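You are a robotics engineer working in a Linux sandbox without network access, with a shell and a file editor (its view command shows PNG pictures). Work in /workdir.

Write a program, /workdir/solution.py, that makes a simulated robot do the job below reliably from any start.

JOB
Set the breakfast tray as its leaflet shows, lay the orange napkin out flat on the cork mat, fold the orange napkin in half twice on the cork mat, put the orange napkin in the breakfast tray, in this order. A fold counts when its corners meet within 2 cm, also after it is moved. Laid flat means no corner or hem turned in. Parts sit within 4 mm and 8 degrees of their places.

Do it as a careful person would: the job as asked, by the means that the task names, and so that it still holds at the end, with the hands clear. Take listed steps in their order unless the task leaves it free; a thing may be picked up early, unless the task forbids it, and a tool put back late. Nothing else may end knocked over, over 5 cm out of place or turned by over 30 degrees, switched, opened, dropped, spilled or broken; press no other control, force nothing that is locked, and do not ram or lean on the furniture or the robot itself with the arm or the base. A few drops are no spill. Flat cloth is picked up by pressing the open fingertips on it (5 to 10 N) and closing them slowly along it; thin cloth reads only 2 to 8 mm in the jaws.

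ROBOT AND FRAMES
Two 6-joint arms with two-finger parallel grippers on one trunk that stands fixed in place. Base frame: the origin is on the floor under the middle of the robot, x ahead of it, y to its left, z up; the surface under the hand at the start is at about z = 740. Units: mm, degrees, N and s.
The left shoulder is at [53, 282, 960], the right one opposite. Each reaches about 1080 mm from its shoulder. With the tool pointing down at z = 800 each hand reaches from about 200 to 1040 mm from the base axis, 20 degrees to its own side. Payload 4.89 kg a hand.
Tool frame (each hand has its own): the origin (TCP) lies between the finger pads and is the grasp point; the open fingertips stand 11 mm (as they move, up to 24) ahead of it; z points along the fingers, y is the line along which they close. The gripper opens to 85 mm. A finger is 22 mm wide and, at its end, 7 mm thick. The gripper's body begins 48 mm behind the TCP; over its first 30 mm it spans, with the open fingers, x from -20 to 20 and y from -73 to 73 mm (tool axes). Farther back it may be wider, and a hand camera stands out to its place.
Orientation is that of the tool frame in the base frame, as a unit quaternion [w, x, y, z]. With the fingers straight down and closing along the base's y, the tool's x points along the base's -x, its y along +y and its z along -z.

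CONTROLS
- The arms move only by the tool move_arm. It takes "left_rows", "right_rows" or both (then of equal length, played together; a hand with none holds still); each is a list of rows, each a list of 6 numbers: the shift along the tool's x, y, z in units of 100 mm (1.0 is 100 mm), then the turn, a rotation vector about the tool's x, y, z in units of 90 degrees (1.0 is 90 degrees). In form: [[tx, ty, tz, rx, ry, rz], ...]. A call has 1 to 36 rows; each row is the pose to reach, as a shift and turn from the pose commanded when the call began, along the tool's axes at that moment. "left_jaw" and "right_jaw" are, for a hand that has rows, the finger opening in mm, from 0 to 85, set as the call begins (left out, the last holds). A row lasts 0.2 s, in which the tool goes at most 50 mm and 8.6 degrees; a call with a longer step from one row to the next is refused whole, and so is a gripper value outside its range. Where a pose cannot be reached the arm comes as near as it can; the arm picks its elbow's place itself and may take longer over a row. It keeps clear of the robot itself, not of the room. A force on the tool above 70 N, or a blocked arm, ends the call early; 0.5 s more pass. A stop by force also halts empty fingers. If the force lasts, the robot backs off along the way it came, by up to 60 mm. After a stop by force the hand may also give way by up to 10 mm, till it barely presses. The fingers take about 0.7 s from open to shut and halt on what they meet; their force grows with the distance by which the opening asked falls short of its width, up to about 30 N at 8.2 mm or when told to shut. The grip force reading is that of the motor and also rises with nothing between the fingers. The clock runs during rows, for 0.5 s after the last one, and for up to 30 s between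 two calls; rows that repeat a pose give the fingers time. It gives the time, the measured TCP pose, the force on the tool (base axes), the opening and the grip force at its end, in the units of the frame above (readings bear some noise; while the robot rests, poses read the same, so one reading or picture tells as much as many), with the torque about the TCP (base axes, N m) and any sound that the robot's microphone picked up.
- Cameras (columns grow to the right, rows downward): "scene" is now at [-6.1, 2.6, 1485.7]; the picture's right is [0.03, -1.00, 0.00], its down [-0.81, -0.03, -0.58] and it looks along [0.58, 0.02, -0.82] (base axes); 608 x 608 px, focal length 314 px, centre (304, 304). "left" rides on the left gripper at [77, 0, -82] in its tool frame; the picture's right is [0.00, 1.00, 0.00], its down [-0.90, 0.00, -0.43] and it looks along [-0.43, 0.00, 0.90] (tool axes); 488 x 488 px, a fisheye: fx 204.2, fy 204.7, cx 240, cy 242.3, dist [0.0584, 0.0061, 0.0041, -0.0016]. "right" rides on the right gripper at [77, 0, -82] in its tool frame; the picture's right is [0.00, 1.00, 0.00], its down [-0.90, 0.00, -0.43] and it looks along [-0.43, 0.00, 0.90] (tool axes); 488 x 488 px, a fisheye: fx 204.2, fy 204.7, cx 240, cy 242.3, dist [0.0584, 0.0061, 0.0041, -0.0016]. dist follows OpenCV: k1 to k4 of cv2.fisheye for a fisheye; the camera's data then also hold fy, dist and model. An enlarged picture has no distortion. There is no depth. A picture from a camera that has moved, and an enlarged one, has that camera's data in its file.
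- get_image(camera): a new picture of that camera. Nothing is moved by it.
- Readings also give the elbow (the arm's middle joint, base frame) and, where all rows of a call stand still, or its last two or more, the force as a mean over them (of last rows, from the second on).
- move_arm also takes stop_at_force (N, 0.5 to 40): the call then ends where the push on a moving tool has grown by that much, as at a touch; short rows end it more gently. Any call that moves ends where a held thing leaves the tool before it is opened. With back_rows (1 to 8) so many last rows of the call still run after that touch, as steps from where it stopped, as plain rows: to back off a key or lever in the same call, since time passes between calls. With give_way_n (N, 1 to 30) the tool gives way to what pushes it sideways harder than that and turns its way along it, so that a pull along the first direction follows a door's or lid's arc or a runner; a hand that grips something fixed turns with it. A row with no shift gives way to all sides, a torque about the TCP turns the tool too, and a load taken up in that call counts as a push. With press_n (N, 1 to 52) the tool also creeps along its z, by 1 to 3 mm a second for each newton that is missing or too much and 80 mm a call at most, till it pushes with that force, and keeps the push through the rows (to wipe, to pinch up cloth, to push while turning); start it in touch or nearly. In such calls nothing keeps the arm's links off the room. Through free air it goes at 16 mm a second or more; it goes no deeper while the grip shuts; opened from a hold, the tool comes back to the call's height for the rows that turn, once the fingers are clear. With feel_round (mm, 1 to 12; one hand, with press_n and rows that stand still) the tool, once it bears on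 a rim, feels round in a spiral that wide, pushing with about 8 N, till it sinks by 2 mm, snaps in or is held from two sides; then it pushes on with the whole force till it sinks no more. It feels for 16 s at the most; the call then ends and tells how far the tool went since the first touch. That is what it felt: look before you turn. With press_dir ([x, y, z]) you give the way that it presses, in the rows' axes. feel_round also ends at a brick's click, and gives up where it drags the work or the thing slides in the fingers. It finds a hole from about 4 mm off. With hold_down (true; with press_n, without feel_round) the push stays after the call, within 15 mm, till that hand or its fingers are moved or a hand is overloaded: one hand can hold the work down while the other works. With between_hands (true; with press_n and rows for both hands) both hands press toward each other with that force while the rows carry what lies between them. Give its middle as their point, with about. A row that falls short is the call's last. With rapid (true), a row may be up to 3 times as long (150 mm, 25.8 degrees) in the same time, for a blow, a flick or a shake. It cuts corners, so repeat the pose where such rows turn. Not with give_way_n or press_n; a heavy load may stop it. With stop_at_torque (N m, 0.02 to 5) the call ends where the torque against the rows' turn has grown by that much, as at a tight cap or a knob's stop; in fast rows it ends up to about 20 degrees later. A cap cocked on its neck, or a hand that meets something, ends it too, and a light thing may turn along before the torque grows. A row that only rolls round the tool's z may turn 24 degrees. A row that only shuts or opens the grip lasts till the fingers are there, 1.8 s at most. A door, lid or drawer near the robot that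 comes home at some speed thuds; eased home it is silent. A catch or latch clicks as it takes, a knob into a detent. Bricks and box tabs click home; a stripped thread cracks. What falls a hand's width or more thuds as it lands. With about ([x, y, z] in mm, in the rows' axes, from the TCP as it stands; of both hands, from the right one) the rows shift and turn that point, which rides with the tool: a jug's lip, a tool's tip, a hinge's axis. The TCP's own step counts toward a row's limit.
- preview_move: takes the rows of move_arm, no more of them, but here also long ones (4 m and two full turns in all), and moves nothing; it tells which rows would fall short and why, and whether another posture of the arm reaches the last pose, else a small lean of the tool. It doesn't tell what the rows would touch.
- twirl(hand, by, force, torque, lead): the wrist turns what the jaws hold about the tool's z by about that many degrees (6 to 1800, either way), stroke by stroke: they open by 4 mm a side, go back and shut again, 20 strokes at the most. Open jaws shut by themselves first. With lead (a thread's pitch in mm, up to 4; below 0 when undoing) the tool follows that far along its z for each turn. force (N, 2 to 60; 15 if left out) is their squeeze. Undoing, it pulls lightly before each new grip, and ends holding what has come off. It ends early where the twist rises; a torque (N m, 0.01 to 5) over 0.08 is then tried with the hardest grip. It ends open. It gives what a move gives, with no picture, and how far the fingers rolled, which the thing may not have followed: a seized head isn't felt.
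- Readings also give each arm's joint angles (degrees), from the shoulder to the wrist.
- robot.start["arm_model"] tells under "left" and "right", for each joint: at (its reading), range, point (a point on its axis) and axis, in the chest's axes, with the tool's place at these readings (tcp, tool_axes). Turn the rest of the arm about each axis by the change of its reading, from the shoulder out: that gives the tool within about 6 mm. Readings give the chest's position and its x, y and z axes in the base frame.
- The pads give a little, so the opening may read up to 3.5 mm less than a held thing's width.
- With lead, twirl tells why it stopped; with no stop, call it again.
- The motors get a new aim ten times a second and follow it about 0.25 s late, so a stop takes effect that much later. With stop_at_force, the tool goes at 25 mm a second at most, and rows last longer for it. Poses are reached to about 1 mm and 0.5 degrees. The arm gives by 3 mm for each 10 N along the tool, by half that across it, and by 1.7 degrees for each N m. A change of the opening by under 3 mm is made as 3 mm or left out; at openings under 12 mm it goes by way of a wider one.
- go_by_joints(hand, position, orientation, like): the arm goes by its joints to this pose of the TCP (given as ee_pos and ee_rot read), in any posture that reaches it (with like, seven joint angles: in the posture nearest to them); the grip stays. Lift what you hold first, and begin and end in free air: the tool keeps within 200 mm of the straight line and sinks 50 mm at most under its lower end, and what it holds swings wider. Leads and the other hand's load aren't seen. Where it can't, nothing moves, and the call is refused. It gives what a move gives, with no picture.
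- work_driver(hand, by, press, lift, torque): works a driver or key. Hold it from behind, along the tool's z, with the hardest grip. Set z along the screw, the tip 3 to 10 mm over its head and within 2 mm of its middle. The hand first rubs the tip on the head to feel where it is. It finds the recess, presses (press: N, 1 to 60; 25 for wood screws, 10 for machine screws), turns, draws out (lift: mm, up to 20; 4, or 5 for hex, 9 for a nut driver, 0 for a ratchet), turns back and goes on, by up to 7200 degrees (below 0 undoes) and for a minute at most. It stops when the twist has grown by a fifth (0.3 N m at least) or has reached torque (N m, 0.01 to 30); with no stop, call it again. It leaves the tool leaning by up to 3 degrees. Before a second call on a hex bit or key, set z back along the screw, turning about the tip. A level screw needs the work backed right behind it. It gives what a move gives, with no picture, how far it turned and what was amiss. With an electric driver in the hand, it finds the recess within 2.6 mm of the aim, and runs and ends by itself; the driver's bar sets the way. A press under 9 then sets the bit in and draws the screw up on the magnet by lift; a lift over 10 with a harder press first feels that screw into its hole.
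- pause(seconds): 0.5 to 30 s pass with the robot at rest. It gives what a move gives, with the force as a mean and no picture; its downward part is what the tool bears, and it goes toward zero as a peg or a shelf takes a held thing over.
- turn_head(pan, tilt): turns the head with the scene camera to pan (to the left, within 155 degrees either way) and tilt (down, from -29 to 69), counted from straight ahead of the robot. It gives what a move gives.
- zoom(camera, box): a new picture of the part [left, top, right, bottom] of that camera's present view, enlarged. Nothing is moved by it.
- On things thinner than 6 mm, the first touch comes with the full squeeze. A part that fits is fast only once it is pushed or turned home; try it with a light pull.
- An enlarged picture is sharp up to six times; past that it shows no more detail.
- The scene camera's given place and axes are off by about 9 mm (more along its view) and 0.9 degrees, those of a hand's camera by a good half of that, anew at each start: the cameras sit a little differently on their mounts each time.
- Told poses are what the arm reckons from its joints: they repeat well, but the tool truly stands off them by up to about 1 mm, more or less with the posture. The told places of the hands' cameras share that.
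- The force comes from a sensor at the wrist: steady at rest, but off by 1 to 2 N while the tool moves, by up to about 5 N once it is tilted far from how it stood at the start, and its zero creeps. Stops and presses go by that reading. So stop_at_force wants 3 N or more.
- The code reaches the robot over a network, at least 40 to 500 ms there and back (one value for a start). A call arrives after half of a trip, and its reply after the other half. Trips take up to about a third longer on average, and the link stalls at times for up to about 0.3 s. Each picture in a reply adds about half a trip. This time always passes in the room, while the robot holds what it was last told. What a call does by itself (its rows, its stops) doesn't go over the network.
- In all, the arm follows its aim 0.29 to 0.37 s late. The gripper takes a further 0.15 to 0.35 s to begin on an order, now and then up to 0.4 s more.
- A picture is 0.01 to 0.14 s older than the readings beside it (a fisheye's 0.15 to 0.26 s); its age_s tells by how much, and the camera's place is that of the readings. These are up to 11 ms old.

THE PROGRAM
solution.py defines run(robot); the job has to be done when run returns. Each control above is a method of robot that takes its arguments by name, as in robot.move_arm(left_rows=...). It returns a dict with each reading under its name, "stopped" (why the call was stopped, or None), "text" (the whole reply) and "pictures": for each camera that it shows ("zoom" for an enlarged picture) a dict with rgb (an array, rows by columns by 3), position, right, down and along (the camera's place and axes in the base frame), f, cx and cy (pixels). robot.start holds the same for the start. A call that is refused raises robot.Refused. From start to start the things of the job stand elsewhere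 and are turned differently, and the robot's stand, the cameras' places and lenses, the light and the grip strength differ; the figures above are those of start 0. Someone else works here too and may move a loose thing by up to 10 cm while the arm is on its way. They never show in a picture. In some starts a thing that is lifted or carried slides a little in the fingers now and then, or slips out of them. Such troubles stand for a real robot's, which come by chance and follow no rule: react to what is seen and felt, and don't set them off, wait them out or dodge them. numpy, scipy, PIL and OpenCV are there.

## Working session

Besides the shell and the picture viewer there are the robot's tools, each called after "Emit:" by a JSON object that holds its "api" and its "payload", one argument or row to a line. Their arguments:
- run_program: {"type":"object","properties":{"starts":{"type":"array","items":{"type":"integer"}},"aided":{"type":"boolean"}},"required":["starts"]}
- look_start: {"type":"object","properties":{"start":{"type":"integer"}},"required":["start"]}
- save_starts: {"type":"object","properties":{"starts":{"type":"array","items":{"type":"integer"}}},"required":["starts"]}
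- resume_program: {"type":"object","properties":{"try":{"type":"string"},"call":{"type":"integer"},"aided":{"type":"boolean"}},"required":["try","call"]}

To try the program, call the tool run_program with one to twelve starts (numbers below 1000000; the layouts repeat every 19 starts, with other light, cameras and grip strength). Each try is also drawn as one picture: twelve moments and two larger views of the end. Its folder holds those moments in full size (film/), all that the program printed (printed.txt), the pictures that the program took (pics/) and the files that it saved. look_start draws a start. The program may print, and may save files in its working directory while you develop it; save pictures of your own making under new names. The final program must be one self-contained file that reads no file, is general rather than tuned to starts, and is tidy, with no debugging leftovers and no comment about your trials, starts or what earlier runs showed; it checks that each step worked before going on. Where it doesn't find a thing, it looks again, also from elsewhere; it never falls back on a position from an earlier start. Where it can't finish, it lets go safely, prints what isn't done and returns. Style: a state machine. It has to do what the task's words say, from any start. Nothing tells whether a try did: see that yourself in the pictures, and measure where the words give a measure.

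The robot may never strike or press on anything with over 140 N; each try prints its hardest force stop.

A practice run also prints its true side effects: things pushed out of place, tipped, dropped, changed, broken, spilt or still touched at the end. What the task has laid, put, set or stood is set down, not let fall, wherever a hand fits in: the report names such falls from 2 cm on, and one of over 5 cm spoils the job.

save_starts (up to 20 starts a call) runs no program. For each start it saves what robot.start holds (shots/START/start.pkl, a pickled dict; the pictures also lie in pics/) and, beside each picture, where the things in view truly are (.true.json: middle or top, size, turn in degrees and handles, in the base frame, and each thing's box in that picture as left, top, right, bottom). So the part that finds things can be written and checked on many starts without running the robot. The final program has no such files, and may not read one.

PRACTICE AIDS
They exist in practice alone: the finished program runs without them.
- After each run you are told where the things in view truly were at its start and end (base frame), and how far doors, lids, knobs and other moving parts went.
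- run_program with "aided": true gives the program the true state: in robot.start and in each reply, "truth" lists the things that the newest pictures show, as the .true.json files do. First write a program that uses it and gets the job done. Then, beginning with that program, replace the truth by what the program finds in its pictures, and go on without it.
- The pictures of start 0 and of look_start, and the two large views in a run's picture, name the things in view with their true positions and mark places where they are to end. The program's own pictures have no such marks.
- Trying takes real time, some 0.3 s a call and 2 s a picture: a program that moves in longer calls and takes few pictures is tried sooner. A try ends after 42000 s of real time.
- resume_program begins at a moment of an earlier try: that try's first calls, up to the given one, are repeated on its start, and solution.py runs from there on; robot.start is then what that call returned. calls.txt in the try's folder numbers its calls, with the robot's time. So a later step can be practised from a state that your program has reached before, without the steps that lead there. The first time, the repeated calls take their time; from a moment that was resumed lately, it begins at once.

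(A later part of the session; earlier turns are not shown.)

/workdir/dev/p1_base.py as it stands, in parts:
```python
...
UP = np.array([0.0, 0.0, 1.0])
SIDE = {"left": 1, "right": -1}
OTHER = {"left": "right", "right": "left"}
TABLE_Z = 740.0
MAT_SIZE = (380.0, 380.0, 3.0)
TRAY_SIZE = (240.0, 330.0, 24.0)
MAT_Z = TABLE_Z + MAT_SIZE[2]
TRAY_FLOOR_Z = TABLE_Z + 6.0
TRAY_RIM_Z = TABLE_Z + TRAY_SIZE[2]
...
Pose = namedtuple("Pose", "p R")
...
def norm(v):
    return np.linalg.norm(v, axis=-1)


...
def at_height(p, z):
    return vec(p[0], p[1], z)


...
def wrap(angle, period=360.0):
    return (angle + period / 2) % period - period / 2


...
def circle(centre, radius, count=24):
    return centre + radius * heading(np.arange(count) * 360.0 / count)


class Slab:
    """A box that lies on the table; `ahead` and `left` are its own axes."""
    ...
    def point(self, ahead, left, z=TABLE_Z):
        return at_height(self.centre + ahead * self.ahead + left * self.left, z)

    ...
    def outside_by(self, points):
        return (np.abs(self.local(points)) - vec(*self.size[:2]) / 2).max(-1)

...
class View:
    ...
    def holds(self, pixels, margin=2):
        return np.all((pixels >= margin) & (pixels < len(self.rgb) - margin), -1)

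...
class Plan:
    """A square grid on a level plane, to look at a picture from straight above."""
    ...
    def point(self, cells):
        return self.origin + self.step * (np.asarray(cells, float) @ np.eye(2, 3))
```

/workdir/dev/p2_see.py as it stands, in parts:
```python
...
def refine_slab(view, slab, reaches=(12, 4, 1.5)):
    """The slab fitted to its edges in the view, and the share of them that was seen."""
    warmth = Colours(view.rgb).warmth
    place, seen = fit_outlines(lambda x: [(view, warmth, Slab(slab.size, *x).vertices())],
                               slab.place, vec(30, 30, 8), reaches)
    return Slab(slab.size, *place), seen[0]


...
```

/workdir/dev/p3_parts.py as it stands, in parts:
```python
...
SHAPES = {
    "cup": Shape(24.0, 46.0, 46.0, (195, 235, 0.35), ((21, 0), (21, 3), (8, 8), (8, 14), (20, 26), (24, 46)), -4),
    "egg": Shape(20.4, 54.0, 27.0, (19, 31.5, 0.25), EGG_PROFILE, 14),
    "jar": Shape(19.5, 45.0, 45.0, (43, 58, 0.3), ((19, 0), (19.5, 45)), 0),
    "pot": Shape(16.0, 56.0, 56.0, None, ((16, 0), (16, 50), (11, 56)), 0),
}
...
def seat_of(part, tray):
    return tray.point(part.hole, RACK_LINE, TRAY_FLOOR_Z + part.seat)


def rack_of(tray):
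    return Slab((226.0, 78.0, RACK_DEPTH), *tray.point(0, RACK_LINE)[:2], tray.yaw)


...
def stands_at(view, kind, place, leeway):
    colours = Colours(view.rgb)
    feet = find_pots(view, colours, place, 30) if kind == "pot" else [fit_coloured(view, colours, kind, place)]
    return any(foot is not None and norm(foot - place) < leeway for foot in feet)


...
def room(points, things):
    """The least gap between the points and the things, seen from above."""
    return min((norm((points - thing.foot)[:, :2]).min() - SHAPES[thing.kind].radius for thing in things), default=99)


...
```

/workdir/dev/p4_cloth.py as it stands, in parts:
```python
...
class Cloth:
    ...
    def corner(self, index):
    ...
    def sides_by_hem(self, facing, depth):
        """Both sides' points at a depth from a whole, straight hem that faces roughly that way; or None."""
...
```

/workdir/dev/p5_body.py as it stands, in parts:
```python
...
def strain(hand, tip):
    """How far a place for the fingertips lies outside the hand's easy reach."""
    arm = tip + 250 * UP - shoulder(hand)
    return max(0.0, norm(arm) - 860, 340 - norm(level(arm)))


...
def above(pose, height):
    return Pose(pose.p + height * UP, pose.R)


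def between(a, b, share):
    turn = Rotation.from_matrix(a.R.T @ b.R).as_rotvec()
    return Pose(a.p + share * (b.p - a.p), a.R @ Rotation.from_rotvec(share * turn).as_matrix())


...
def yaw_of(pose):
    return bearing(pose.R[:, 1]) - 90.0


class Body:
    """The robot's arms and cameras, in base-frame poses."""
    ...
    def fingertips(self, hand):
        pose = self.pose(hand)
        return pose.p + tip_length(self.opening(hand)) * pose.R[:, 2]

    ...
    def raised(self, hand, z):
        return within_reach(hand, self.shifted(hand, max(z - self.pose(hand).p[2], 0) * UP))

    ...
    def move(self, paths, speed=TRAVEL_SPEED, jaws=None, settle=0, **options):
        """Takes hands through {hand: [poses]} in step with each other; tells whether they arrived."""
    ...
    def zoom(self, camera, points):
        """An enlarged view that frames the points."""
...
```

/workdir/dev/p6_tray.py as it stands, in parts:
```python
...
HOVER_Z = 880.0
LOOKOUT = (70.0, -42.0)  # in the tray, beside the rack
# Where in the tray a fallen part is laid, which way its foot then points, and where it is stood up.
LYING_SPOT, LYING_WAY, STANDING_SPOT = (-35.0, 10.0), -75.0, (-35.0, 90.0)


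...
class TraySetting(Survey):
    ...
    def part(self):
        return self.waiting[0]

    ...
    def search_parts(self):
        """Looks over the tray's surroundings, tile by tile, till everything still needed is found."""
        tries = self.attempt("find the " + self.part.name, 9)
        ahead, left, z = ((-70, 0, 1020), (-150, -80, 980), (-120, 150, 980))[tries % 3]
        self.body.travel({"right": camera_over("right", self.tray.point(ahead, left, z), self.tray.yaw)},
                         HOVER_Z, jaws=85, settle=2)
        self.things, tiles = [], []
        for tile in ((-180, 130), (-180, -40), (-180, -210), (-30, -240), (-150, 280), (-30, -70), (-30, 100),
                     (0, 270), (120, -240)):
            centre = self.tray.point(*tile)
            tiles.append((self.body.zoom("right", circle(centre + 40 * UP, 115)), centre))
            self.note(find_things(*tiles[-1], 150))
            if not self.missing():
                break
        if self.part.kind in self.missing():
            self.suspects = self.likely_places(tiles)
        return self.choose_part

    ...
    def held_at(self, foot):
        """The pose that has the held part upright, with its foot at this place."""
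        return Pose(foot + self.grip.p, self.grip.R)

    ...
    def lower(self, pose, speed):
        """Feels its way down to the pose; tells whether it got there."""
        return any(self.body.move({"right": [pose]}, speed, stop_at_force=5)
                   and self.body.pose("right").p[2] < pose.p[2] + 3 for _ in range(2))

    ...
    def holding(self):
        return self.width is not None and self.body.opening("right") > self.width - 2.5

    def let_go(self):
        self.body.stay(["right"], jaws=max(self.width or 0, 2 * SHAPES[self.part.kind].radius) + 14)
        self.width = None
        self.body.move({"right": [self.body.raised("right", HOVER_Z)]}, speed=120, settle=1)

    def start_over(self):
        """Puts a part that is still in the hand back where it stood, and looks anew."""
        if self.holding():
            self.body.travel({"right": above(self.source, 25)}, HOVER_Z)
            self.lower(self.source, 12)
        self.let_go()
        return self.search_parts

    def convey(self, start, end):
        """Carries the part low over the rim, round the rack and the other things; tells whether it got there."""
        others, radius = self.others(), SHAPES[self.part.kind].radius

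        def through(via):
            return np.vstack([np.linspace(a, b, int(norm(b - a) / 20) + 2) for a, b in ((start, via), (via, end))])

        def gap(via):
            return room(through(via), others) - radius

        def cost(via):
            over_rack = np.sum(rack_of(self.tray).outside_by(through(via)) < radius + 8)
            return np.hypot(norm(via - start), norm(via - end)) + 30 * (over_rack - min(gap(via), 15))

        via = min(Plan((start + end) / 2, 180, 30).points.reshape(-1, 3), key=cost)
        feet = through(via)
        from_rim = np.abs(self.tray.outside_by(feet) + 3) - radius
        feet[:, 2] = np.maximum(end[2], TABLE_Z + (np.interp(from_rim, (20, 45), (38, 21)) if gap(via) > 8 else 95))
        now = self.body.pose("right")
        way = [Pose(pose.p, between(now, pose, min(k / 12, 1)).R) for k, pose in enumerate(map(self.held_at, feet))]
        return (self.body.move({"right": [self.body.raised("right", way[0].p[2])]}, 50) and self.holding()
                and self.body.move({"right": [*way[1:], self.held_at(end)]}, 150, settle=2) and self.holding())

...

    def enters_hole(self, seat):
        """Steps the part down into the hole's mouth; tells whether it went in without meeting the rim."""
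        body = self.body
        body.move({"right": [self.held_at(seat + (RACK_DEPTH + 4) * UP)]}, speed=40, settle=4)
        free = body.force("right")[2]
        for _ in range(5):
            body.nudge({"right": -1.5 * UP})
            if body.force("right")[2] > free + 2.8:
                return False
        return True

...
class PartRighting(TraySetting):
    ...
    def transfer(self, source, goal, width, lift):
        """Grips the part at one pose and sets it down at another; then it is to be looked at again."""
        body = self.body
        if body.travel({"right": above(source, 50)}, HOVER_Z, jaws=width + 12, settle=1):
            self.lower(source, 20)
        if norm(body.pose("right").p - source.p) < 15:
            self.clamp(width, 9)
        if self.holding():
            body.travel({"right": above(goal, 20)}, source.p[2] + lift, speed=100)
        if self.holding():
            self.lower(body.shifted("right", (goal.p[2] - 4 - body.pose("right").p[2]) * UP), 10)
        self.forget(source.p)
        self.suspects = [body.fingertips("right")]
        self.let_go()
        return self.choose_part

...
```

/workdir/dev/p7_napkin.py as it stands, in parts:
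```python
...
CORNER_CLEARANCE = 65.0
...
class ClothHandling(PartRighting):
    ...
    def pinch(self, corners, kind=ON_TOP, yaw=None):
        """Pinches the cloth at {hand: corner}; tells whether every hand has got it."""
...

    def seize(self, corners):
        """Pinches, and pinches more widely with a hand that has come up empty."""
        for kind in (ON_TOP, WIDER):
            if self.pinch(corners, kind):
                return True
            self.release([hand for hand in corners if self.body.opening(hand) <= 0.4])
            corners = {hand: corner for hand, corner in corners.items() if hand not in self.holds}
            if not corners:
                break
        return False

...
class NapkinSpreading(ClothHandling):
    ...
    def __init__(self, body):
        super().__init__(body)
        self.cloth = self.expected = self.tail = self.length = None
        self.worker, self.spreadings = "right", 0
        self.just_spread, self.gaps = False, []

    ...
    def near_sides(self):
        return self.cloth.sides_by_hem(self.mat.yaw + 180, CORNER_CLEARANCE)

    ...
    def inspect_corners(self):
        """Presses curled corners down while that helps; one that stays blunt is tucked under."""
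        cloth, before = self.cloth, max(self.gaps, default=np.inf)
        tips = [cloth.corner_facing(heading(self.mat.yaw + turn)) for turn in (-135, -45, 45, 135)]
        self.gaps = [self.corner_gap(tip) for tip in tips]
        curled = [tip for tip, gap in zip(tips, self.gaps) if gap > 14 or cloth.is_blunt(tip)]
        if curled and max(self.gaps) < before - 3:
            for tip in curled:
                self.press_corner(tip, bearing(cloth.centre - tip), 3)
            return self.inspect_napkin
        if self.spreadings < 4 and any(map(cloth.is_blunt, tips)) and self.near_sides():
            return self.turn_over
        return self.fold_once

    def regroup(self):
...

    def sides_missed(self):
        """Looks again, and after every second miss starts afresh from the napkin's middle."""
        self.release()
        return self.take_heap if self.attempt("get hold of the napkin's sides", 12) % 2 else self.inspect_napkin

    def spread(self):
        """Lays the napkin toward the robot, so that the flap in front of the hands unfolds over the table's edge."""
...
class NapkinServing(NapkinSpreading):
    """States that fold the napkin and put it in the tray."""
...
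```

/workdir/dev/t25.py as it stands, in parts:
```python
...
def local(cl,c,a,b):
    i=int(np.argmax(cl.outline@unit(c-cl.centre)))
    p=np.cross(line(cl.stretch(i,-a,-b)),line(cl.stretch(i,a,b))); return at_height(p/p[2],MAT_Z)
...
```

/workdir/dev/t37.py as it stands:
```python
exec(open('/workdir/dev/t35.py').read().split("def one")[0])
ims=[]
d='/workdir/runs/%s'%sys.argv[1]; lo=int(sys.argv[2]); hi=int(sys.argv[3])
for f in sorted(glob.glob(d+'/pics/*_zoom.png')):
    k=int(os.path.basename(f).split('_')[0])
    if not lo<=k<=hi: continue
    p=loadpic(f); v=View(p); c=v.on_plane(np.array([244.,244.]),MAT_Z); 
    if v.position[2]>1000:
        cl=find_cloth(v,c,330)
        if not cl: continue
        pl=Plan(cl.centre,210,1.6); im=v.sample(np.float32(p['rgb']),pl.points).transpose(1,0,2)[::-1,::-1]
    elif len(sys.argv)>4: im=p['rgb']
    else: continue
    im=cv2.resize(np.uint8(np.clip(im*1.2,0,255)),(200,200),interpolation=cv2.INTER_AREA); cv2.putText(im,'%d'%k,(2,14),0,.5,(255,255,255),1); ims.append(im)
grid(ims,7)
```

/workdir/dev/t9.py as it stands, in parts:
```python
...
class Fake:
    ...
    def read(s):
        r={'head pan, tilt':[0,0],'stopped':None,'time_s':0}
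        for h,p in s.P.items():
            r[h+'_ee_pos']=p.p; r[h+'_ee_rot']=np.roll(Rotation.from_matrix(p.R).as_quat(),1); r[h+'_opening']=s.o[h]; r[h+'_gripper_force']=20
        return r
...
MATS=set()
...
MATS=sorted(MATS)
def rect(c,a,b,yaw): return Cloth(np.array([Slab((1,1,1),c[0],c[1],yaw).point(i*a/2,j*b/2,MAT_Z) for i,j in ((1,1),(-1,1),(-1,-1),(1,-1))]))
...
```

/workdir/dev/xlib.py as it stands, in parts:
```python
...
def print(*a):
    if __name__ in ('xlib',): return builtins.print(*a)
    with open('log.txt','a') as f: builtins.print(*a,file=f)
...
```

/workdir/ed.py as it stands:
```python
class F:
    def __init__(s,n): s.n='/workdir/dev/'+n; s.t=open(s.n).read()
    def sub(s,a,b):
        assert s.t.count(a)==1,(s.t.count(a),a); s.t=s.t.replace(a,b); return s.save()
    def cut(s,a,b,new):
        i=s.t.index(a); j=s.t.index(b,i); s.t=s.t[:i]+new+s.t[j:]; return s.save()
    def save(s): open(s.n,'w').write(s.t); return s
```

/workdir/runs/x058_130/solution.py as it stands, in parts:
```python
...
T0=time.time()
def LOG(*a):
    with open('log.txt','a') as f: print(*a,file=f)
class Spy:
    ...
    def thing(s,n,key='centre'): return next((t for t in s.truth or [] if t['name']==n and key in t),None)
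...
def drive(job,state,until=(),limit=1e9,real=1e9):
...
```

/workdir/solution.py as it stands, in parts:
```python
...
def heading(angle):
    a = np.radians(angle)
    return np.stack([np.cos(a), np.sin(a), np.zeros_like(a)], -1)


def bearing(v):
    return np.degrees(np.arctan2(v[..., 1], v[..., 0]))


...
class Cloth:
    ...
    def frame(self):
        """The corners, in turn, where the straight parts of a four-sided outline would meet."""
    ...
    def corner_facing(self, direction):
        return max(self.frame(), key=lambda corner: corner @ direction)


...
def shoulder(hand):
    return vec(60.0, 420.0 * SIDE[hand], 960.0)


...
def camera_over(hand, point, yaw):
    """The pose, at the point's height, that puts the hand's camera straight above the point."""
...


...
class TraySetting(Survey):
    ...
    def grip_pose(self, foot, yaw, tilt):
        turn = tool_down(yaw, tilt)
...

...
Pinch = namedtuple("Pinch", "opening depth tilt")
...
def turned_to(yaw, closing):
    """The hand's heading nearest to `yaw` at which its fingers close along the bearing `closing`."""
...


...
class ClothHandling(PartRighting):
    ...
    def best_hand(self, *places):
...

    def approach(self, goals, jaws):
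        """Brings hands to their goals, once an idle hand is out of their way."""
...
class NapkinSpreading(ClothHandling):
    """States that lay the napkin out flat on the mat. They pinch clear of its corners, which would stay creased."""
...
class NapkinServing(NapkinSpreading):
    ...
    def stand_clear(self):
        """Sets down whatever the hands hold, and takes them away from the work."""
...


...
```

View /workdir/pics/m.png

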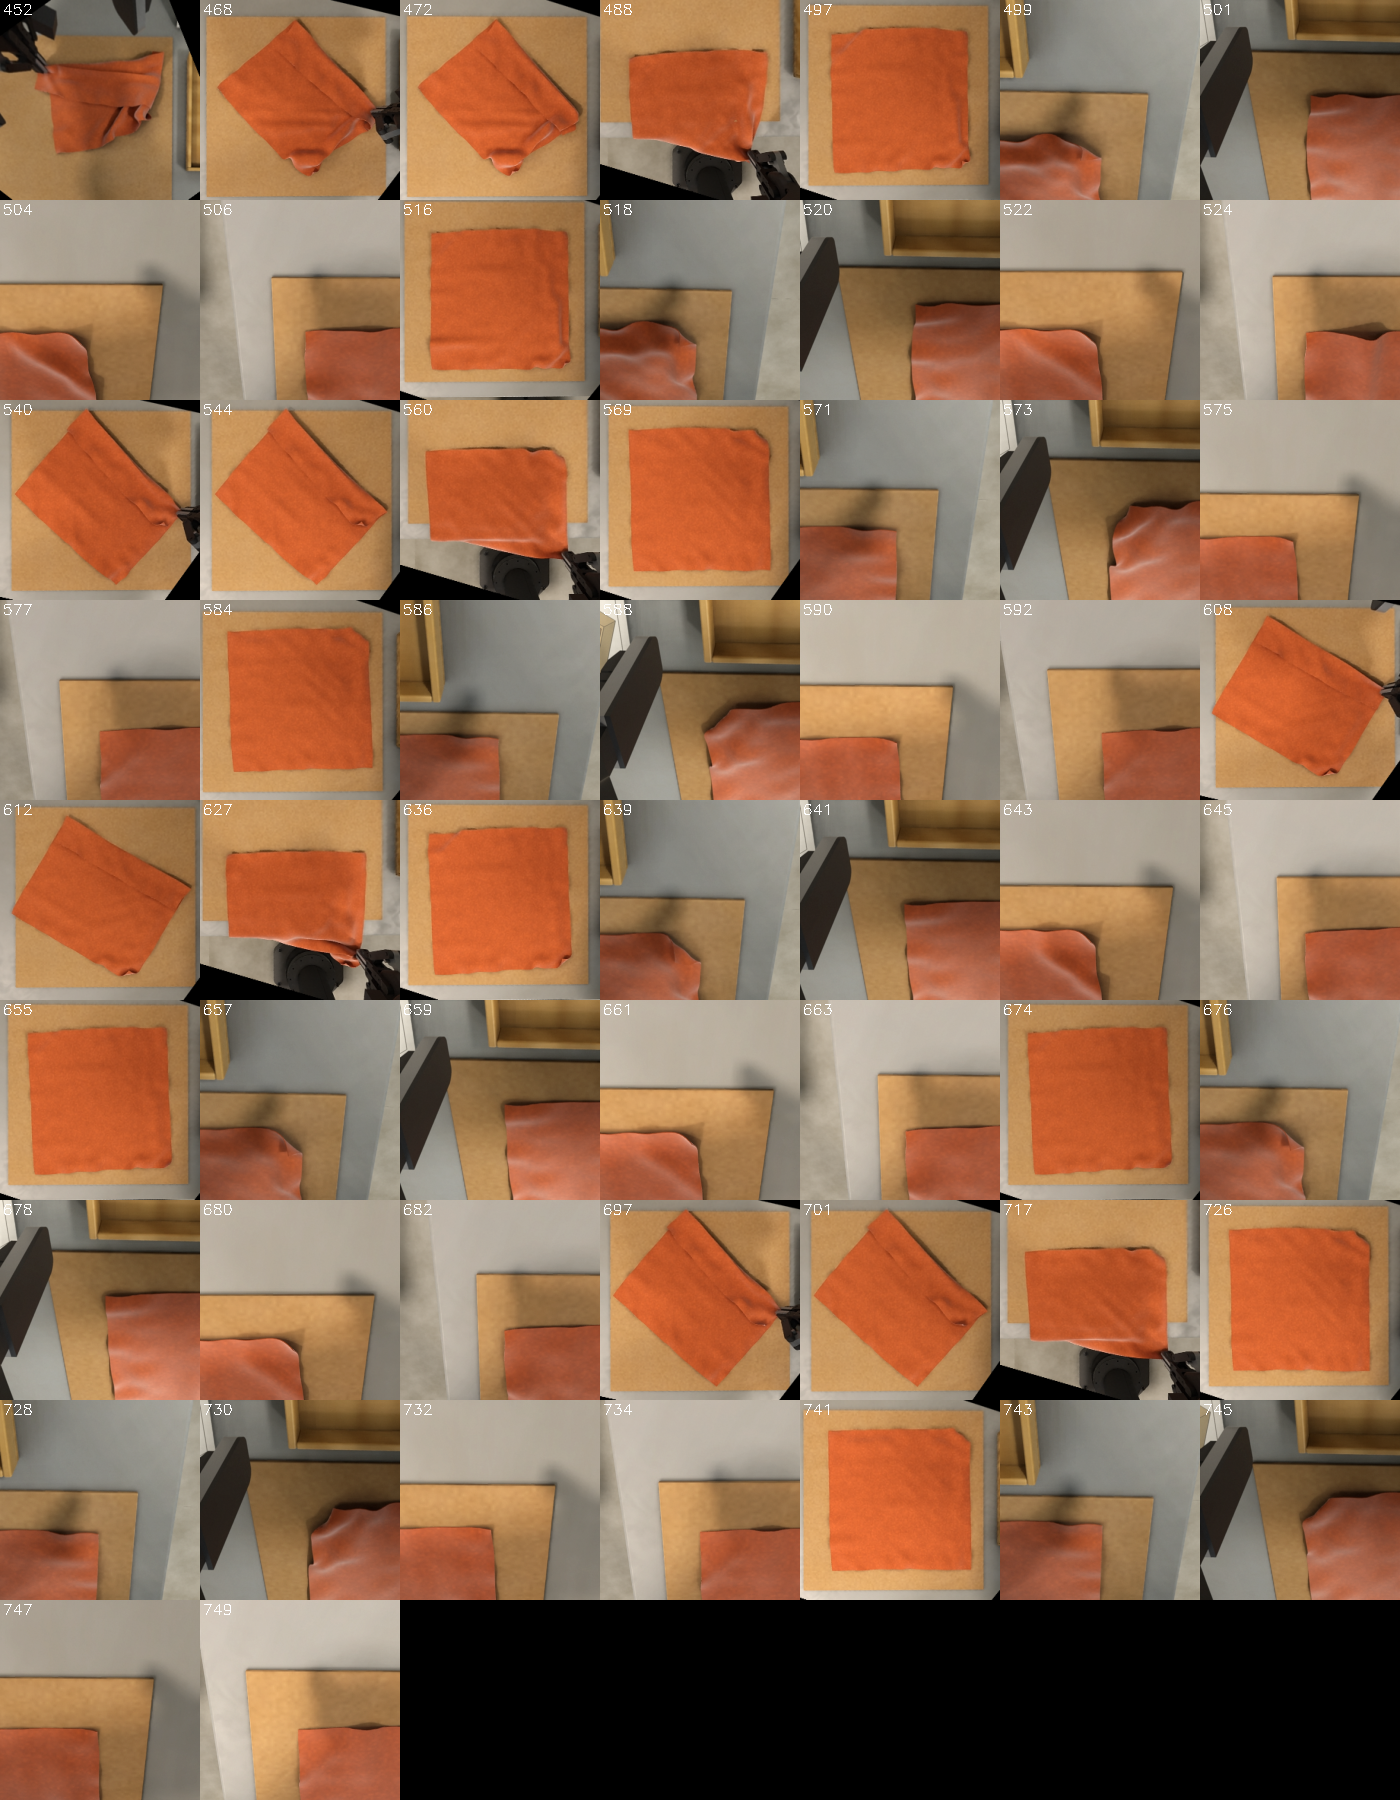

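```bash
cd /workdir
python3 - <<'E'
from ed import F
f=F('p6_tray.py')
f.cut('    def convey(self, start, end):','    def enters_hole(self, seat):','''    def foot_in_hand(self):
        now = self.body.pose("right")
        return now.p - now.R @ self.grip.R.T @ self.grip.p

    def seen_at(self, foot, leeway):
        return stands_at(self.body.zoom("right", circle(foot + 40 * UP, 45)), self.part.kind, foot, leeway)

    def sits_firmly(self):
        """Looks whether the part has slid in the fingers; if it keeps looking so, touch alone decides."""
        task = "keep hold of the " + self.part.name
        slid = self.attempts[task] < 3 and not self.seen_at(self.foot_in_hand(), 5)
        self.attempts[task] += slid
        return not slid

    def way_to(self, end):
        """The way of the held part's foot: low over the rim, and round the rack and the other things."""
        start, others, radius = self.foot_in_hand(), self.others(), SHAPES[self.part.kind].radius

        def through(via):
            return np.vstack([np.linspace(a, b, int(norm(b - a) / 20) + 2) for a, b in ((start, via), (via, end))])

        def gap(via):
            return room(through(via), others) - radius

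        def cost(via):
            over_rack = np.sum(rack_of(self.tray).outside_by(through(via)) < radius + 8)
            return np.hypot(norm(via - start), norm(via - end)) + 30 * (over_rack - min(gap(via), 15))

        via = min(Plan((start + end) / 2, 180, 30).points.reshape(-1, 3), key=cost)
        feet = through(via)
        from_rim = np.abs(self.tray.outside_by(feet) + 3) - radius
        feet[:, 2] = np.maximum(end[2], TABLE_Z + (np.interp(from_rim, (20, 50), (44, 21)) if gap(via) > 8 else 95))
        return np.vstack([feet, end])

    def convey(self, end, wary=True):
        """Carries the part, with a look at it before it passes over anything; tells whether it got there."""
        body, feet, now = self.body, self.way_to(end), self.body.pose("right")
        way = [Pose(pose.p, between(now, pose, k / min(12, len(feet) - 1)).R) if k < 12 else pose
               for k, pose in enumerate(map(self.held_at, feet))]
        rim = max(1, np.sum(self.tray.outside_by(feet) > SHAPES[self.part.kind].radius + 12))

        def along(leg, speed):
            return not leg or body.move({"right": leg}, speed, settle=1) and self.holding()

        return (along([body.raised("right", way[0].p[2])], 50) and along(way[1:rim], 150)
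                and (not wary or self.sits_firmly()) and along(way[rim:] + way[-1:], 150))

    def carry_part(self):
        """Stops beside the rack for a fresh look at the tray, then brings the part over its place."""
        if not self.convey(self.tray.point(*LOOKOUT, TABLE_Z + 21)):
            return self.set_aside
        rack = np.array([self.tray.point(a, b, TRAY_RIM_Z) for a in (-130, 130) for b in (-180, 20)])
        tray, seen = refine_slab(self.body.zoom("right", rack), self.tray)
        if seen < 0.2:
            self.start_over()
            return self.find_tray
        self.tray = tray
        return self.seat_part if self.convey(seat_of(self.part, tray) + 30 * UP) and self.sits_firmly() else self.set_aside

    def set_aside(self):
        """Stands the part on the tray's floor, to be picked up afresh."""
        spot = self.tray.point(*LOOKOUT, TRAY_FLOOR_Z)
        if not (self.holding() and self.convey(spot + (self.part.seat + 44) * UP, wary=False)):
            return self.start_over
        self.body.move({"right": [self.held_at(spot + 26 * UP)]}, 60)
        self.lower(self.held_at(spot - 3 * UP), 10)
        self.let_go()
        self.suspects = [spot]
        return self.choose_part

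''')
f.sub('''        self.things, tiles = [], []
        for tile in ((-180, 130), (-180, -40), (-180, -210), (-30, -240), (-150, 280), (-30, -70), (-30, 100),
                     (0, 270), (120, -240)):
            centre = self.tray.point(*tile)
            tiles.append''','''        self.things, tiles = [], []
        centres = [self.tray.point(*tile) for tile in SEARCH_TILES]
        for centre in centres if self.target is None else [*centres, at_height(self.target, TABLE_Z)]:
            tiles.append''')
f.sub('''LOOKOUT = (70.0, -42.0)  # in the tray, beside the rack
''','''LOOKOUT = (70.0, -42.0)  # in the tray, beside the rack
SEARCH_TILES = ((-180, 130), (-180, -40), (-180, -210), (-30, -240), (-150, 280), (-30, -70), (-30, 100), (0, 270),
                (120, -240))
''')
f.sub('above(source, 50)}, HOVER_Z, jaws=width + 12','above(source, 80)}, HOVER_Z, jaws=width + 12')
f=F('p7_napkin.py')
f.sub('''    def seize(self, corners):''','''    def seize(self, corners, yaw=None):''')
f.sub('''            if self.pinch(corners, kind):
                return True''','''            if self.pinch(corners, kind, yaw):
                return True''')
f.sub('''        self.cloth = self.expected = self.tail = self.length = None''','''        self.cloth = self.expected = self.tail = self.length = self.hook = None''')
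f.sub('''        """Presses curled corners down while that helps; one that stays blunt is tucked under."""''','''        """Presses curled corners down while that helps; one that stays blunt has to be drawn over the table's edge."""''')
f.sub('''        if self.spreadings < 4 and any(map(cloth.is_blunt, tips)) and self.near_sides():
            return self.turn_over
        return self.fold_once
''','''        self.hook = max(filter(cloth.is_blunt, tips), key=cloth.gap_to, default=None)
        if self.hook is None or self.spreadings >= 7 or not self.near_sides():
            return self.fold_once
        return self.turn_round if (self.hook - cloth.centre) @ self.mat.ahead > 0 else self.turn_over
''')
f.sub('''    def sides_missed(self):''','''    def turn_round(self):
        """Has the napkin spread anew with a side hem toward the robot, if possible the one by the blunt corner."""
        def grips(far):
            edges = self.cloth.sides_by_hem(self.mat.yaw + 90 * SIDE[far], CORNER_CLEARANCE) or []
            return dict(zip((OTHER[far], far), sorted(map(beside, edges), key=lambda edge: edge.tip @ self.mat.ahead)))

        def cost(option):
            return (sum(strain(hand, edge.tip) for hand, edge in option.items())
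                    + min(norm(edge.tip - self.hook) for edge in option.values()))

        best = min(filter(None, map(grips, SIDE)), key=cost, default=None)
        return self.spread if best and self.seize(best, self.mat.yaw) else self.sides_missed

    def sides_missed(self):''')
E
cat dev/t27.py | head -60; cat dev/e12.py
```

```text
src=open('/workdir/dev/t9.py').read(); exec(src[:src.index('for m in MATS:')]); print()
for m in MATS:
  print(m,end=' ')
  for turn in (0,90,-90):
    f=Fake(); j=NapkinServing(Body(f)); j.mat=Slab(MAT_SIZE,*m); j.tray=Slab(TRAY_SIZE,*j.mat.point(25,-385)[:2],m[2]); j.facing=.7*m[2]
    j.body.zoom=lambda *a:None; find_cloth=lambda *a:None
    j.cloth=rect(j.mat.point(0,0),292,292,m[2]); j.inspect_corners(); b=f.bad
    j.expected=j.plan_strip(); c=j.fold_cost(turn); j.fold_cost=lambda t:abs(t-turn); f.bad=f.lean=0
    n=j.fold_once(); err=max(norm(j.body.fingertips(h)-j.holds[h].tip) for h in j.holds) if j.holds else -1
    print('| %d cost %.1f %s bad %d/%d lean %d err %d'%(turn,c,n.__name__[:7],b,f.bad,f.lean,err),[int(wrap(yaw_of(j.body.pose(h))-m[2])) for h in SIDE],end=' ')
  print()
_fcost=NapkinServing.fold_cost
NapkinServing.fold_cost=lambda job,t:_fcost(job,t)+(100 if t==0 else 0)+(4 if (t>0)==(int(job.mat.place[0]*1000)%2==0) else 0)
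```

```bash
cd /workdir; python3 - <<'E'
from ed import F
F('p7_napkin.py').sub('''sum(strain(hand, edge.tip) for hand, edge in option.items())
''','''sum(strain(hand, edge.tip) ** 2 / 100 for hand, edge in option.items())
''')
E
cat > dev/t38.py <<'E'
src=open('/workdir/dev/t9.py').read(); exec(src[:src.index('for m in MATS:')]); print()
for m in MATS:
  print(m,end=' ')
  for s in (1,-1):
    f=Fake(); j=NapkinServing(Body(f)); j.mat=Slab(MAT_SIZE,*m); j.tray=Slab(TRAY_SIZE,*j.mat.point(25,-385)[:2],m[2]); j.facing=.7*m[2]
    j.body.zoom=lambda *a:None; find_cloth=lambda *a:None
    j.cloth=rect(j.mat.point(0,0),292,292,m[2]); j.hook=j.mat.point(146,146*s,MAT_Z); j.inspect_corners(); j.hook=j.mat.point(146,146*s,MAT_Z); f.bad=f.lean=0
    n=j.turn_round(); H={h[0]:(np.round(j.mat.local(j.holds[h].tip)).astype(int).tolist(),int(j.holds[h].yaw-m[2]),int(np.degrees(np.arccos(-j.body.pose(h).R[2,2])))) for h in j.holds}; b=f.bad
    j.release=lambda *a:None; j.watch=lambda *a:None
    if n.__name__=='spread':
        j.spread(); err=max(norm(j.body.fingertips(h)-j.holds[h].tip) for h in j.holds) if j.holds else -1
    print('|',s,n.__name__[:7],H,'bad %d/%d err %d'%(b,f.bad,err),[int(wrap(yaw_of(j.body.pose(h))-m[2])) for h in SIDE],end=' ')
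  print()
E
python3 dev/t38.py; sed -n 1,40p dev/t9.py
```

```text
0 [763.0, 125.0];1 [663.0, 175.0];2 [613.0, -25.0];3 [713.0, 125.0];4 [663.0, 125.0];5 [713.0, 25.0];6 [763.0, 125.0];7 [713.0, 25.0];8 [663.0, 125.0];9 [813.0, 75.0];10 [463.0, 125.0];11 [813.0, 175.0];12 [813.0, 125.0];13 [813.0, 125.0];14 [663.0, -486.0];15 [663.0, -25.0];16 [813.0, 75.0];17 [713.0, 75.0];18 [713.0, 125.0];
(463, 125, 0) | 1 spread {'r': ([-138, 80], 0, 0), 'l': ([138, 81], 0, 0)} bad 0/0 err 0 [94, 89] | -1 spread {'l': ([-138, -82], 0, 0), 'r': ([138, -81], 0, 0)} bad 0/0 err 0 [-85, -90] 
(613, -25, 0) | 1 spread {'r': ([-138, 81], 0, 0), 'l': ([138, 82], 0, 0)} bad 0/0 err 0 [89, 89] | -1 spread {'l': ([-138, -82], 0, 0), 'r': ([138, -80], 0, 0)} bad 0/0 err 0 [-90, -90] 
(663, -486, -45) | 1 spread {'l': ([-138, -82], 0, 14), 'r': ([138, -80], 0, 0)} bad 0/0 err 0 [-90, -90] | -1 spread {'l': ([-138, -82], 0, 14), 'r': ([138, -80], 0, 0)} bad 0/0 err 0 [-90, -90] 
(663, -25, 0) | 1 spread {'r': ([-138, 81], 0, 0), 'l': ([138, 82], 0, 0)} bad 0/0 err 0 [89, 89] | -1 spread {'l': ([-138, -82], 0, 0), 'r': ([138, -80], 0, 0)} bad 0/0 err 0 [-90, -90] 
(663, 125, 0) | 1 spread {'r': ([-138, 81], 0, 0), 'l': ([138, 82], 0, 0)} bad 0/0 err 0 [89, 89] | -1 spread {'l': ([-138, -82], 0, 0), 'r': ([138, -80], 0, 0)} bad 0/0 err 0 [-90, -90] 
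(663, 175, 0) | 1 spread {'r': ([-138, 81], 0, 0), 'l': ([138, 82], 0, 0)} bad 0/0 err 0 [89, 89] | -1 spread {'l': ([-138, -82], 0, 0), 'r': ([138, -80], 0, 0)} bad 0/0 err 0 [-90, -90] 
(713, 25, 0) | 1 spread {'r': ([-138, 81], 0, 0), 'l': ([138, 82], 0, 0)} bad 0/0 err 0 [89, 89] | -1 spread {'l': ([-138, -82], 0, 0), 'r': ([138, -80], 0, 0)} bad 0/0 err 0 [-90, -90] 
(713, 75, 0) | 1 spread {'r': ([-138, 81], 0, 0), 'l': ([138, 82], 0, 0)} bad 0/0 err 0 [89, 89] | -1 spread {'l': ([-138, -82], 0, 0), 'r': ([138, -80], 0, 0)} bad 0/0 err 0 [-90, -90] 
(713, 125, 0) | 1 spread {'r': ([-138, 81], 0, 0), 'l': ([138, 82], 0, 0)} bad 0/0 err 0 [89, 89] | -1 spread {'l': ([-138, -82], 0, 0), 'r': ([138, -80], 0, 1)} bad 0/0 err 0 [-90, -90] 
(763, 125, 0) | 1 spread {'r': ([-138, 81], 0, 0), 'l': ([138, 82], 0, 0)} bad 0/0 err 0 [89, 89] | -1 spread {'l': ([-138, -82], 0, 0), 'r': ([138, -80], 0, 11)} bad 0/0 err 0 [-90, -90] 
(813, 75, 0) | 1 spread {'r': ([-138, 81], 0, 0), 'l': ([138, 82], 0, 3)} bad 0/0 err 0 [89, 89] | -1 spread {'l': ([-138, -82], 0, 0), 'r': ([138, -80], 0, 17)} bad 0/0 err 0 [-90, -90] 
(813, 125, 0) | 1 spread {'r': ([-138, 81], 0, 0), 'l': ([138, 82], 0, 0)} bad 0/0 err 0 [89, 89] | -1 spread {'r': ([-138, 81], 0, 0), 'l': ([138, 82], 0, 0)} bad 0/0 err 0 [89, 89] 
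(813, 175, 0) | 1 spread {'r': ([-138, 81], 0, 0), 'l': ([138, 82], 0, 0)} bad 0/0 err 0 [89, 89] | -1 spread {'r': ([-138, 81], 0, 0), 'l': ([138, 82], 0, 0)} bad 0/0 err 0 [89, 89] 
exec(open('/workdir/dev/tl.py').read())
class Fake:
    def __init__(s):
        s.P={h:Pose(vec(600,300*SIDE[h],1050),tool_down(0)) for h in SIDE}; s.o=dict.fromkeys(SIDE,85.); s.start=s.read(); s.bad=0; s.lean=0
    def read(s):
        r={'head pan, tilt':[0,0],'stopped':None,'time_s':0}
        for h,p in s.P.items():
            r[h+'_ee_pos']=p.p; r[h+'_ee_rot']=np.roll(Rotation.from_matrix(p.R).as_quat(),1); r[h+'_opening']=s.o[h]; r[h+'_gripper_force']=20
        return r
    def move_arm(s,**k):
        for h in SIDE:
            if h+'_rows' in k:
                p=last=s.P[h]
                for r in np.array(k[h+'_rows']):
                    q=Pose(p.p+p.R@r[:3]*100,p.R@Rotation.from_rotvec(r[3:]*np.pi/2).as_matrix())
                    assert norm(q.p-last.p)<50.01 and turn_between(q,last)<8.6
                    s.bad+=not reaches(h,q); (reaches(h,q) or print('\n   ',joint_angles(h,q),end='')); last=q; s.lean=max(s.lean,np.degrees(np.arccos(min(1,-q.R[2,2]))))
                s.P[h]=q
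                if h+'_jaw' in k: s.o[h]=max(2,k[h+'_jaw'])
        return s.read()
Cloth.ridges=lambda c:0
MATS=set()
for s in range(19):
    tr=json.load(open(glob.glob(f'/workdir/shots/{s}/pics/*scene.true.json')[0])); tr=tr if isinstance(tr,list) else tr.get('things',tr)
    m=next(t for t in tr if t['name']=='cork mat'); c=m.get('centre') or m.get('top'); MATS.add((int(c[0]),int(c[1]),-45*(s==14))); print(s,c[:2],end=';')
MATS=sorted(MATS)
def rect(c,a,b,yaw): return Cloth(np.array([Slab((1,1,1),c[0],c[1],yaw).point(i*a/2,j*b/2,MAT_Z) for i,j in ((1,1),(-1,1),(-1,-1),(1,-1))]))
for m in MATS:
    f=Fake(); j=NapkinServing(Body(f)); j.mat=Slab(MAT_SIZE,*m); j.tray=Slab(TRAY_SIZE,*j.mat.point(25,-385)[:2],m[2]); j.facing=.7*m[2]; print(m)
    _lay=j.lay
    def lay(*a,**k): print(' [',j.mat.local(a[0]).round(),a[1]-m[2],end=']'); return _lay(*a,**k)
    j.lay=lay; _w=j.watch
    class V: pass
    j.body.zoom=lambda *a:None
    shape=[None]
    def find_cloth(v,c,h): return shape[0](c)
    j.cloth=rect(j.mat.point(0,300),150,150,0); last=[0]
    def way(): return wayv[0]
    wayv=[0]
    def lay2(*a,**k): wayv[0]=a[1]; return lay(*a,**k)
```

```bash
cd /workdir; cat > dev/e15.py <<'E'
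DATA=[]
def peeks(job,tag):
    b=job.body; tr=b.robot.thing('orange napkin')
    if not job.cloth or not tr: return
    tip=job.cloth.corner_facing(-job.closed_side); out=bearing(tip-job.cloth.centre); views={}
    for name,turn,dist in (('top',0,0),('in',180,190),('l',90,190),('r',-90,190),('out',0,190))[:1 if tag=='served' else 5]:
        eye=at_height(tip+dist*heading(out+turn),825 if tag!='served' else 860); h=job.best_hand(eye,tip)
        yaw=bearing(eye-shoulder(h)); yaw=turned_to(yaw,out+turn) if dist else yaw
        job.approach({h:camera_over(h,eye,yaw)},85); v=b.zoom(h,circle(tip+5*UP,42)); v.rgb=np.uint8(np.clip(v.rgb,0,255)); v.picture=None; views[name]=v.__dict__
    tr=b.robot.thing('orange napkin')
    DATA.append(dict(tag=tag,tip=tip,out=out,frame=job.cloth.frame(),views=views,truth=tr['own_corners'],variant=TWO_LAYERS[:]))
    pickle.dump(DATA,open('corner.pkl','wb')); C=np.array(tr['own_corners']); LOG('PEEK',tag,'gap %.0f'%norm(C[:,None]-C).max(),TWO_LAYERS[:])
_pt=NapkinServing.press_top_corner
def press_top_corner(job):
    peeks(job,'folded'); r=_pt(job); peeks(job,'pressed'); return r
NapkinServing.press_top_corner=press_top_corner
_ic=NapkinSpreading.inspect_corners
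def inspect_corners(job):
    r=_ic(job)
    if r.__name__=='fold_once' and not job.attempts['forced'] and job.mat.place[0]>500:
        job.attempts['forced']=1; job.hook=job.mat.point(146,146 if int(job.mat.place[0]*1000)%2 else -146,MAT_Z); return job.turn_round
    return r
NapkinSpreading.inspect_corners=inspect_corners
_sw=NapkinServing.sweep_end
def sweep_end(job):
    global TWO_LAYERS
    job.attempts['sw']+=1
    TWO_LAYERS=(Pinch(42.0,16.5,1.5),Pinch(36.0,14.0,4.0),Pinch(30.0,11.0,4.0))[(int(job.mat.place[0]*1000)+job.attempts['sw'])%3]; LOG('VARIANT',TWO_LAYERS[:])
    return _sw(job)
NapkinServing.sweep_end=sweep_end
def run(robot):
    spy=Spy(robot); job=NapkinServing(Body(spy)); s=job.find_mat; n=0
    while time.time()-T0<80*60:
        s=drive(job,s,real=80*60)
        s=drive(job,s,until=('take_heap','take_edge','take_next_edge','take_sides','turn_over','turn_round'),real=95*60)
        if s is not None: break
        peeks(job,'served'); n+=1
        if time.time()-T0>60*60: break
        job.attempts.clear(); job.attempts['forced']=1; job.attempts['sw']=n; job.spreadings=0; s=job.inspect_napkin
    LOG('END',job.steps_done); print('steps',job.steps_done,'served',n); job.stand_clear()
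E
./mx e15.py; cat mx; python3 -c "import ast;ast.parse(open('solution.py').read())"; python3 -m pyflakes solution.py 2>/dev/null | head
cat > dev/t39.py <<'E'
src=open('/workdir/dev/t9.py').read(); exec(src[:src.index('for m in MATS:')]); print()
for m in MATS[::4]:
  for spot in ((-200,100),(-180,-150),(-35,90),(0,-230)):
    f=Fake(); j=NapkinServing(Body(f)); j.mat=Slab(MAT_SIZE,*m); j.tray=Slab(TRAY_SIZE,*j.mat.point(25,-385)[:2],m[2]); j.facing=.7*m[2]
    j.target=j.tray.point(*spot); j.source=j.grip_pose(j.target,m[2]+60,-8); j.grip=j.grip_pose(np.zeros(3),m[2],-8); f.P['right']=j.source; j.body.readings=f.read(); f.o['right']=40; j.body.readings=f.read(); j.width=40
    out=[]
    j.seen_at=lambda foot,l:(out.append(np.r_[j.tray.local(foot),foot[2]].round().tolist()),True)[1]; j.body.zoom=lambda *a:None; refine_slab=lambda v,t:(t,1)
    n=j.carry_part(); e=j.body.pose('right').p-j.held_at(seat_of(j.part,j.tray)+30*UP).p; j.lower=lambda *a:1; j.let_go=lambda:1; n2=j.set_aside()
    print(m,spot,n.__name__,out,e.round(1),n2.__name__,f.bad)
E
python3 dev/t39.py | tail -16
```

```text
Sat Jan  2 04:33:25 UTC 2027
#!/bin/bash
cd /workdir; ./mk p1_base.py p2_see.py p3_parts.py p4_cloth.py p5_body.py p6_tray.py p7_napkin.py dbg.py $1
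    [-16.9 -12.9 154.9 139.5  97.6 -71.8]
    [-12.7 -11.9 152.8 137.2  97.1 -62.4](463, 125, 0) (-180, -150) seat_part [[-156.0, -75.0, 784.0], [70.0, -42.0, 782.0], [81.0, -120.0, 776.0]] [0. 0. 0.] choose_part 8
(463, 125, 0) (-35, 90) seat_part [[-35.0, 90.0, 763.0], [70.0, -42.0, 782.0], [81.0, -120.0, 776.0]] [0. 0. 0.] choose_part 0
(463, 125, 0) (0, -230) seat_part [[24.0, -208.0, 783.0], [70.0, -42.0, 782.0], [81.0, -120.0, 776.0]] [0. 0. 0.] choose_part 0
(663, 125, 0) (-200, 100) seat_part [[-166.0, 81.0, 780.0], [70.0, -42.0, 782.0], [81.0, -120.0, 776.0]] [0. 0. 0.] choose_part 0
(663, 125, 0) (-180, -150) seat_part [[-156.0, -75.0, 784.0], [70.0, -42.0, 782.0], [81.0, -120.0, 776.0]] [0. 0. 0.] choose_part 0
(663, 125, 0) (-35, 90) seat_part [[-35.0, 90.0, 763.0], [70.0, -42.0, 782.0], [81.0, -120.0, 776.0]] [0. 0. 0.] choose_part 0
(663, 125, 0) (0, -230) seat_part [[24.0, -208.0, 783.0], [70.0, -42.0, 782.0], [81.0, -120.0, 776.0]] [0. 0. 0.] choose_part 0
(713, 125, 0) (-200, 100) seat_part [[-166.0, 81.0, 780.0], [70.0, -42.0, 782.0], [81.0, -120.0, 776.0]] [0. 0. 0.] choose_part 0
(713, 125, 0) (-180, -150) seat_part [[-156.0, -75.0, 784.0], [70.0, -42.0, 782.0], [81.0, -120.0, 776.0]] [0. 0. 0.] choose_part 0
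(713, 125, 0) (-35, 90) seat_part [[-35.0, 90.0, 763.0], [70.0, -42.0, 782.0], [81.0, -120.0, 776.0]] [0. 0. 0.] choose_part 0
(713, 125, 0) (0, -230) seat_part [[24.0, -208.0, 783.0], [70.0, -42.0, 782.0], [81.0, -120.0, 776.0]] [0. 0. 0.] choose_part 0
(813, 175, 0) (-200, 100) seat_part [[-166.0, 81.0, 780.0], [70.0, -42.0, 782.0], [81.0, -120.0, 776.0]] [0. 0. 0.] choose_part 0
(813, 175, 0) (-180, -150) seat_part [[-156.0, -75.0, 784.0], [70.0, -42.0, 782.0], [81.0, -120.0, 776.0]] [0. 0. 0.] choose_part 0
(813, 175, 0) (-35, 90) seat_part [[-35.0, 90.0, 763.0], [70.0, -42.0, 782.0], [81.0, -120.0, 776.0]] [0. 0. 0.] choose_part 0
(813, 175, 0) (0, -230) seat_part [[24.0, -208.0, 783.0], [70.0, -42.0, 782.0], [81.0, -120.0, 776.0]] [0. 0. 0.] choose_part 0
```

```bash
cd /workdir; python3 - <<'E'
from ed import F
F('p6_tray.py').sub('''        from_rim = np.abs(self.tray.outside_by(feet) + 3) - radius
''','''        outside = self.tray.outside_by(feet) + 3
        from_rim = np.maximum(outside - radius, 2 * (-outside - radius))
''')
E
python3 dev/t39.py | tail -4; ./mx e15.py
```

```text
(813, 175, 0) (-200, 100) seat_part [[-166.0, 81.0, 780.0], [70.0, -42.0, 776.0], [81.0, -120.0, 776.0]] [0. 0. 0.] choose_part 0
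(813, 175, 0) (-180, -150) seat_part [[-156.0, -75.0, 784.0], [70.0, -42.0, 776.0], [81.0, -120.0, 776.0]] [0. 0. 0.] choose_part 0
(813, 175, 0) (-35, 90) seat_part [[-35.0, 90.0, 761.0], [70.0, -42.0, 776.0], [81.0, -120.0, 776.0]] [0. 0. 0.] choose_part 0
(813, 175, 0) (0, -230) seat_part [[24.0, -208.0, 783.0], [70.0, -42.0, 776.0], [81.0, -120.0, 776.0]] [0. 0. 0.] choose_part 0
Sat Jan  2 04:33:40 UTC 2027
```

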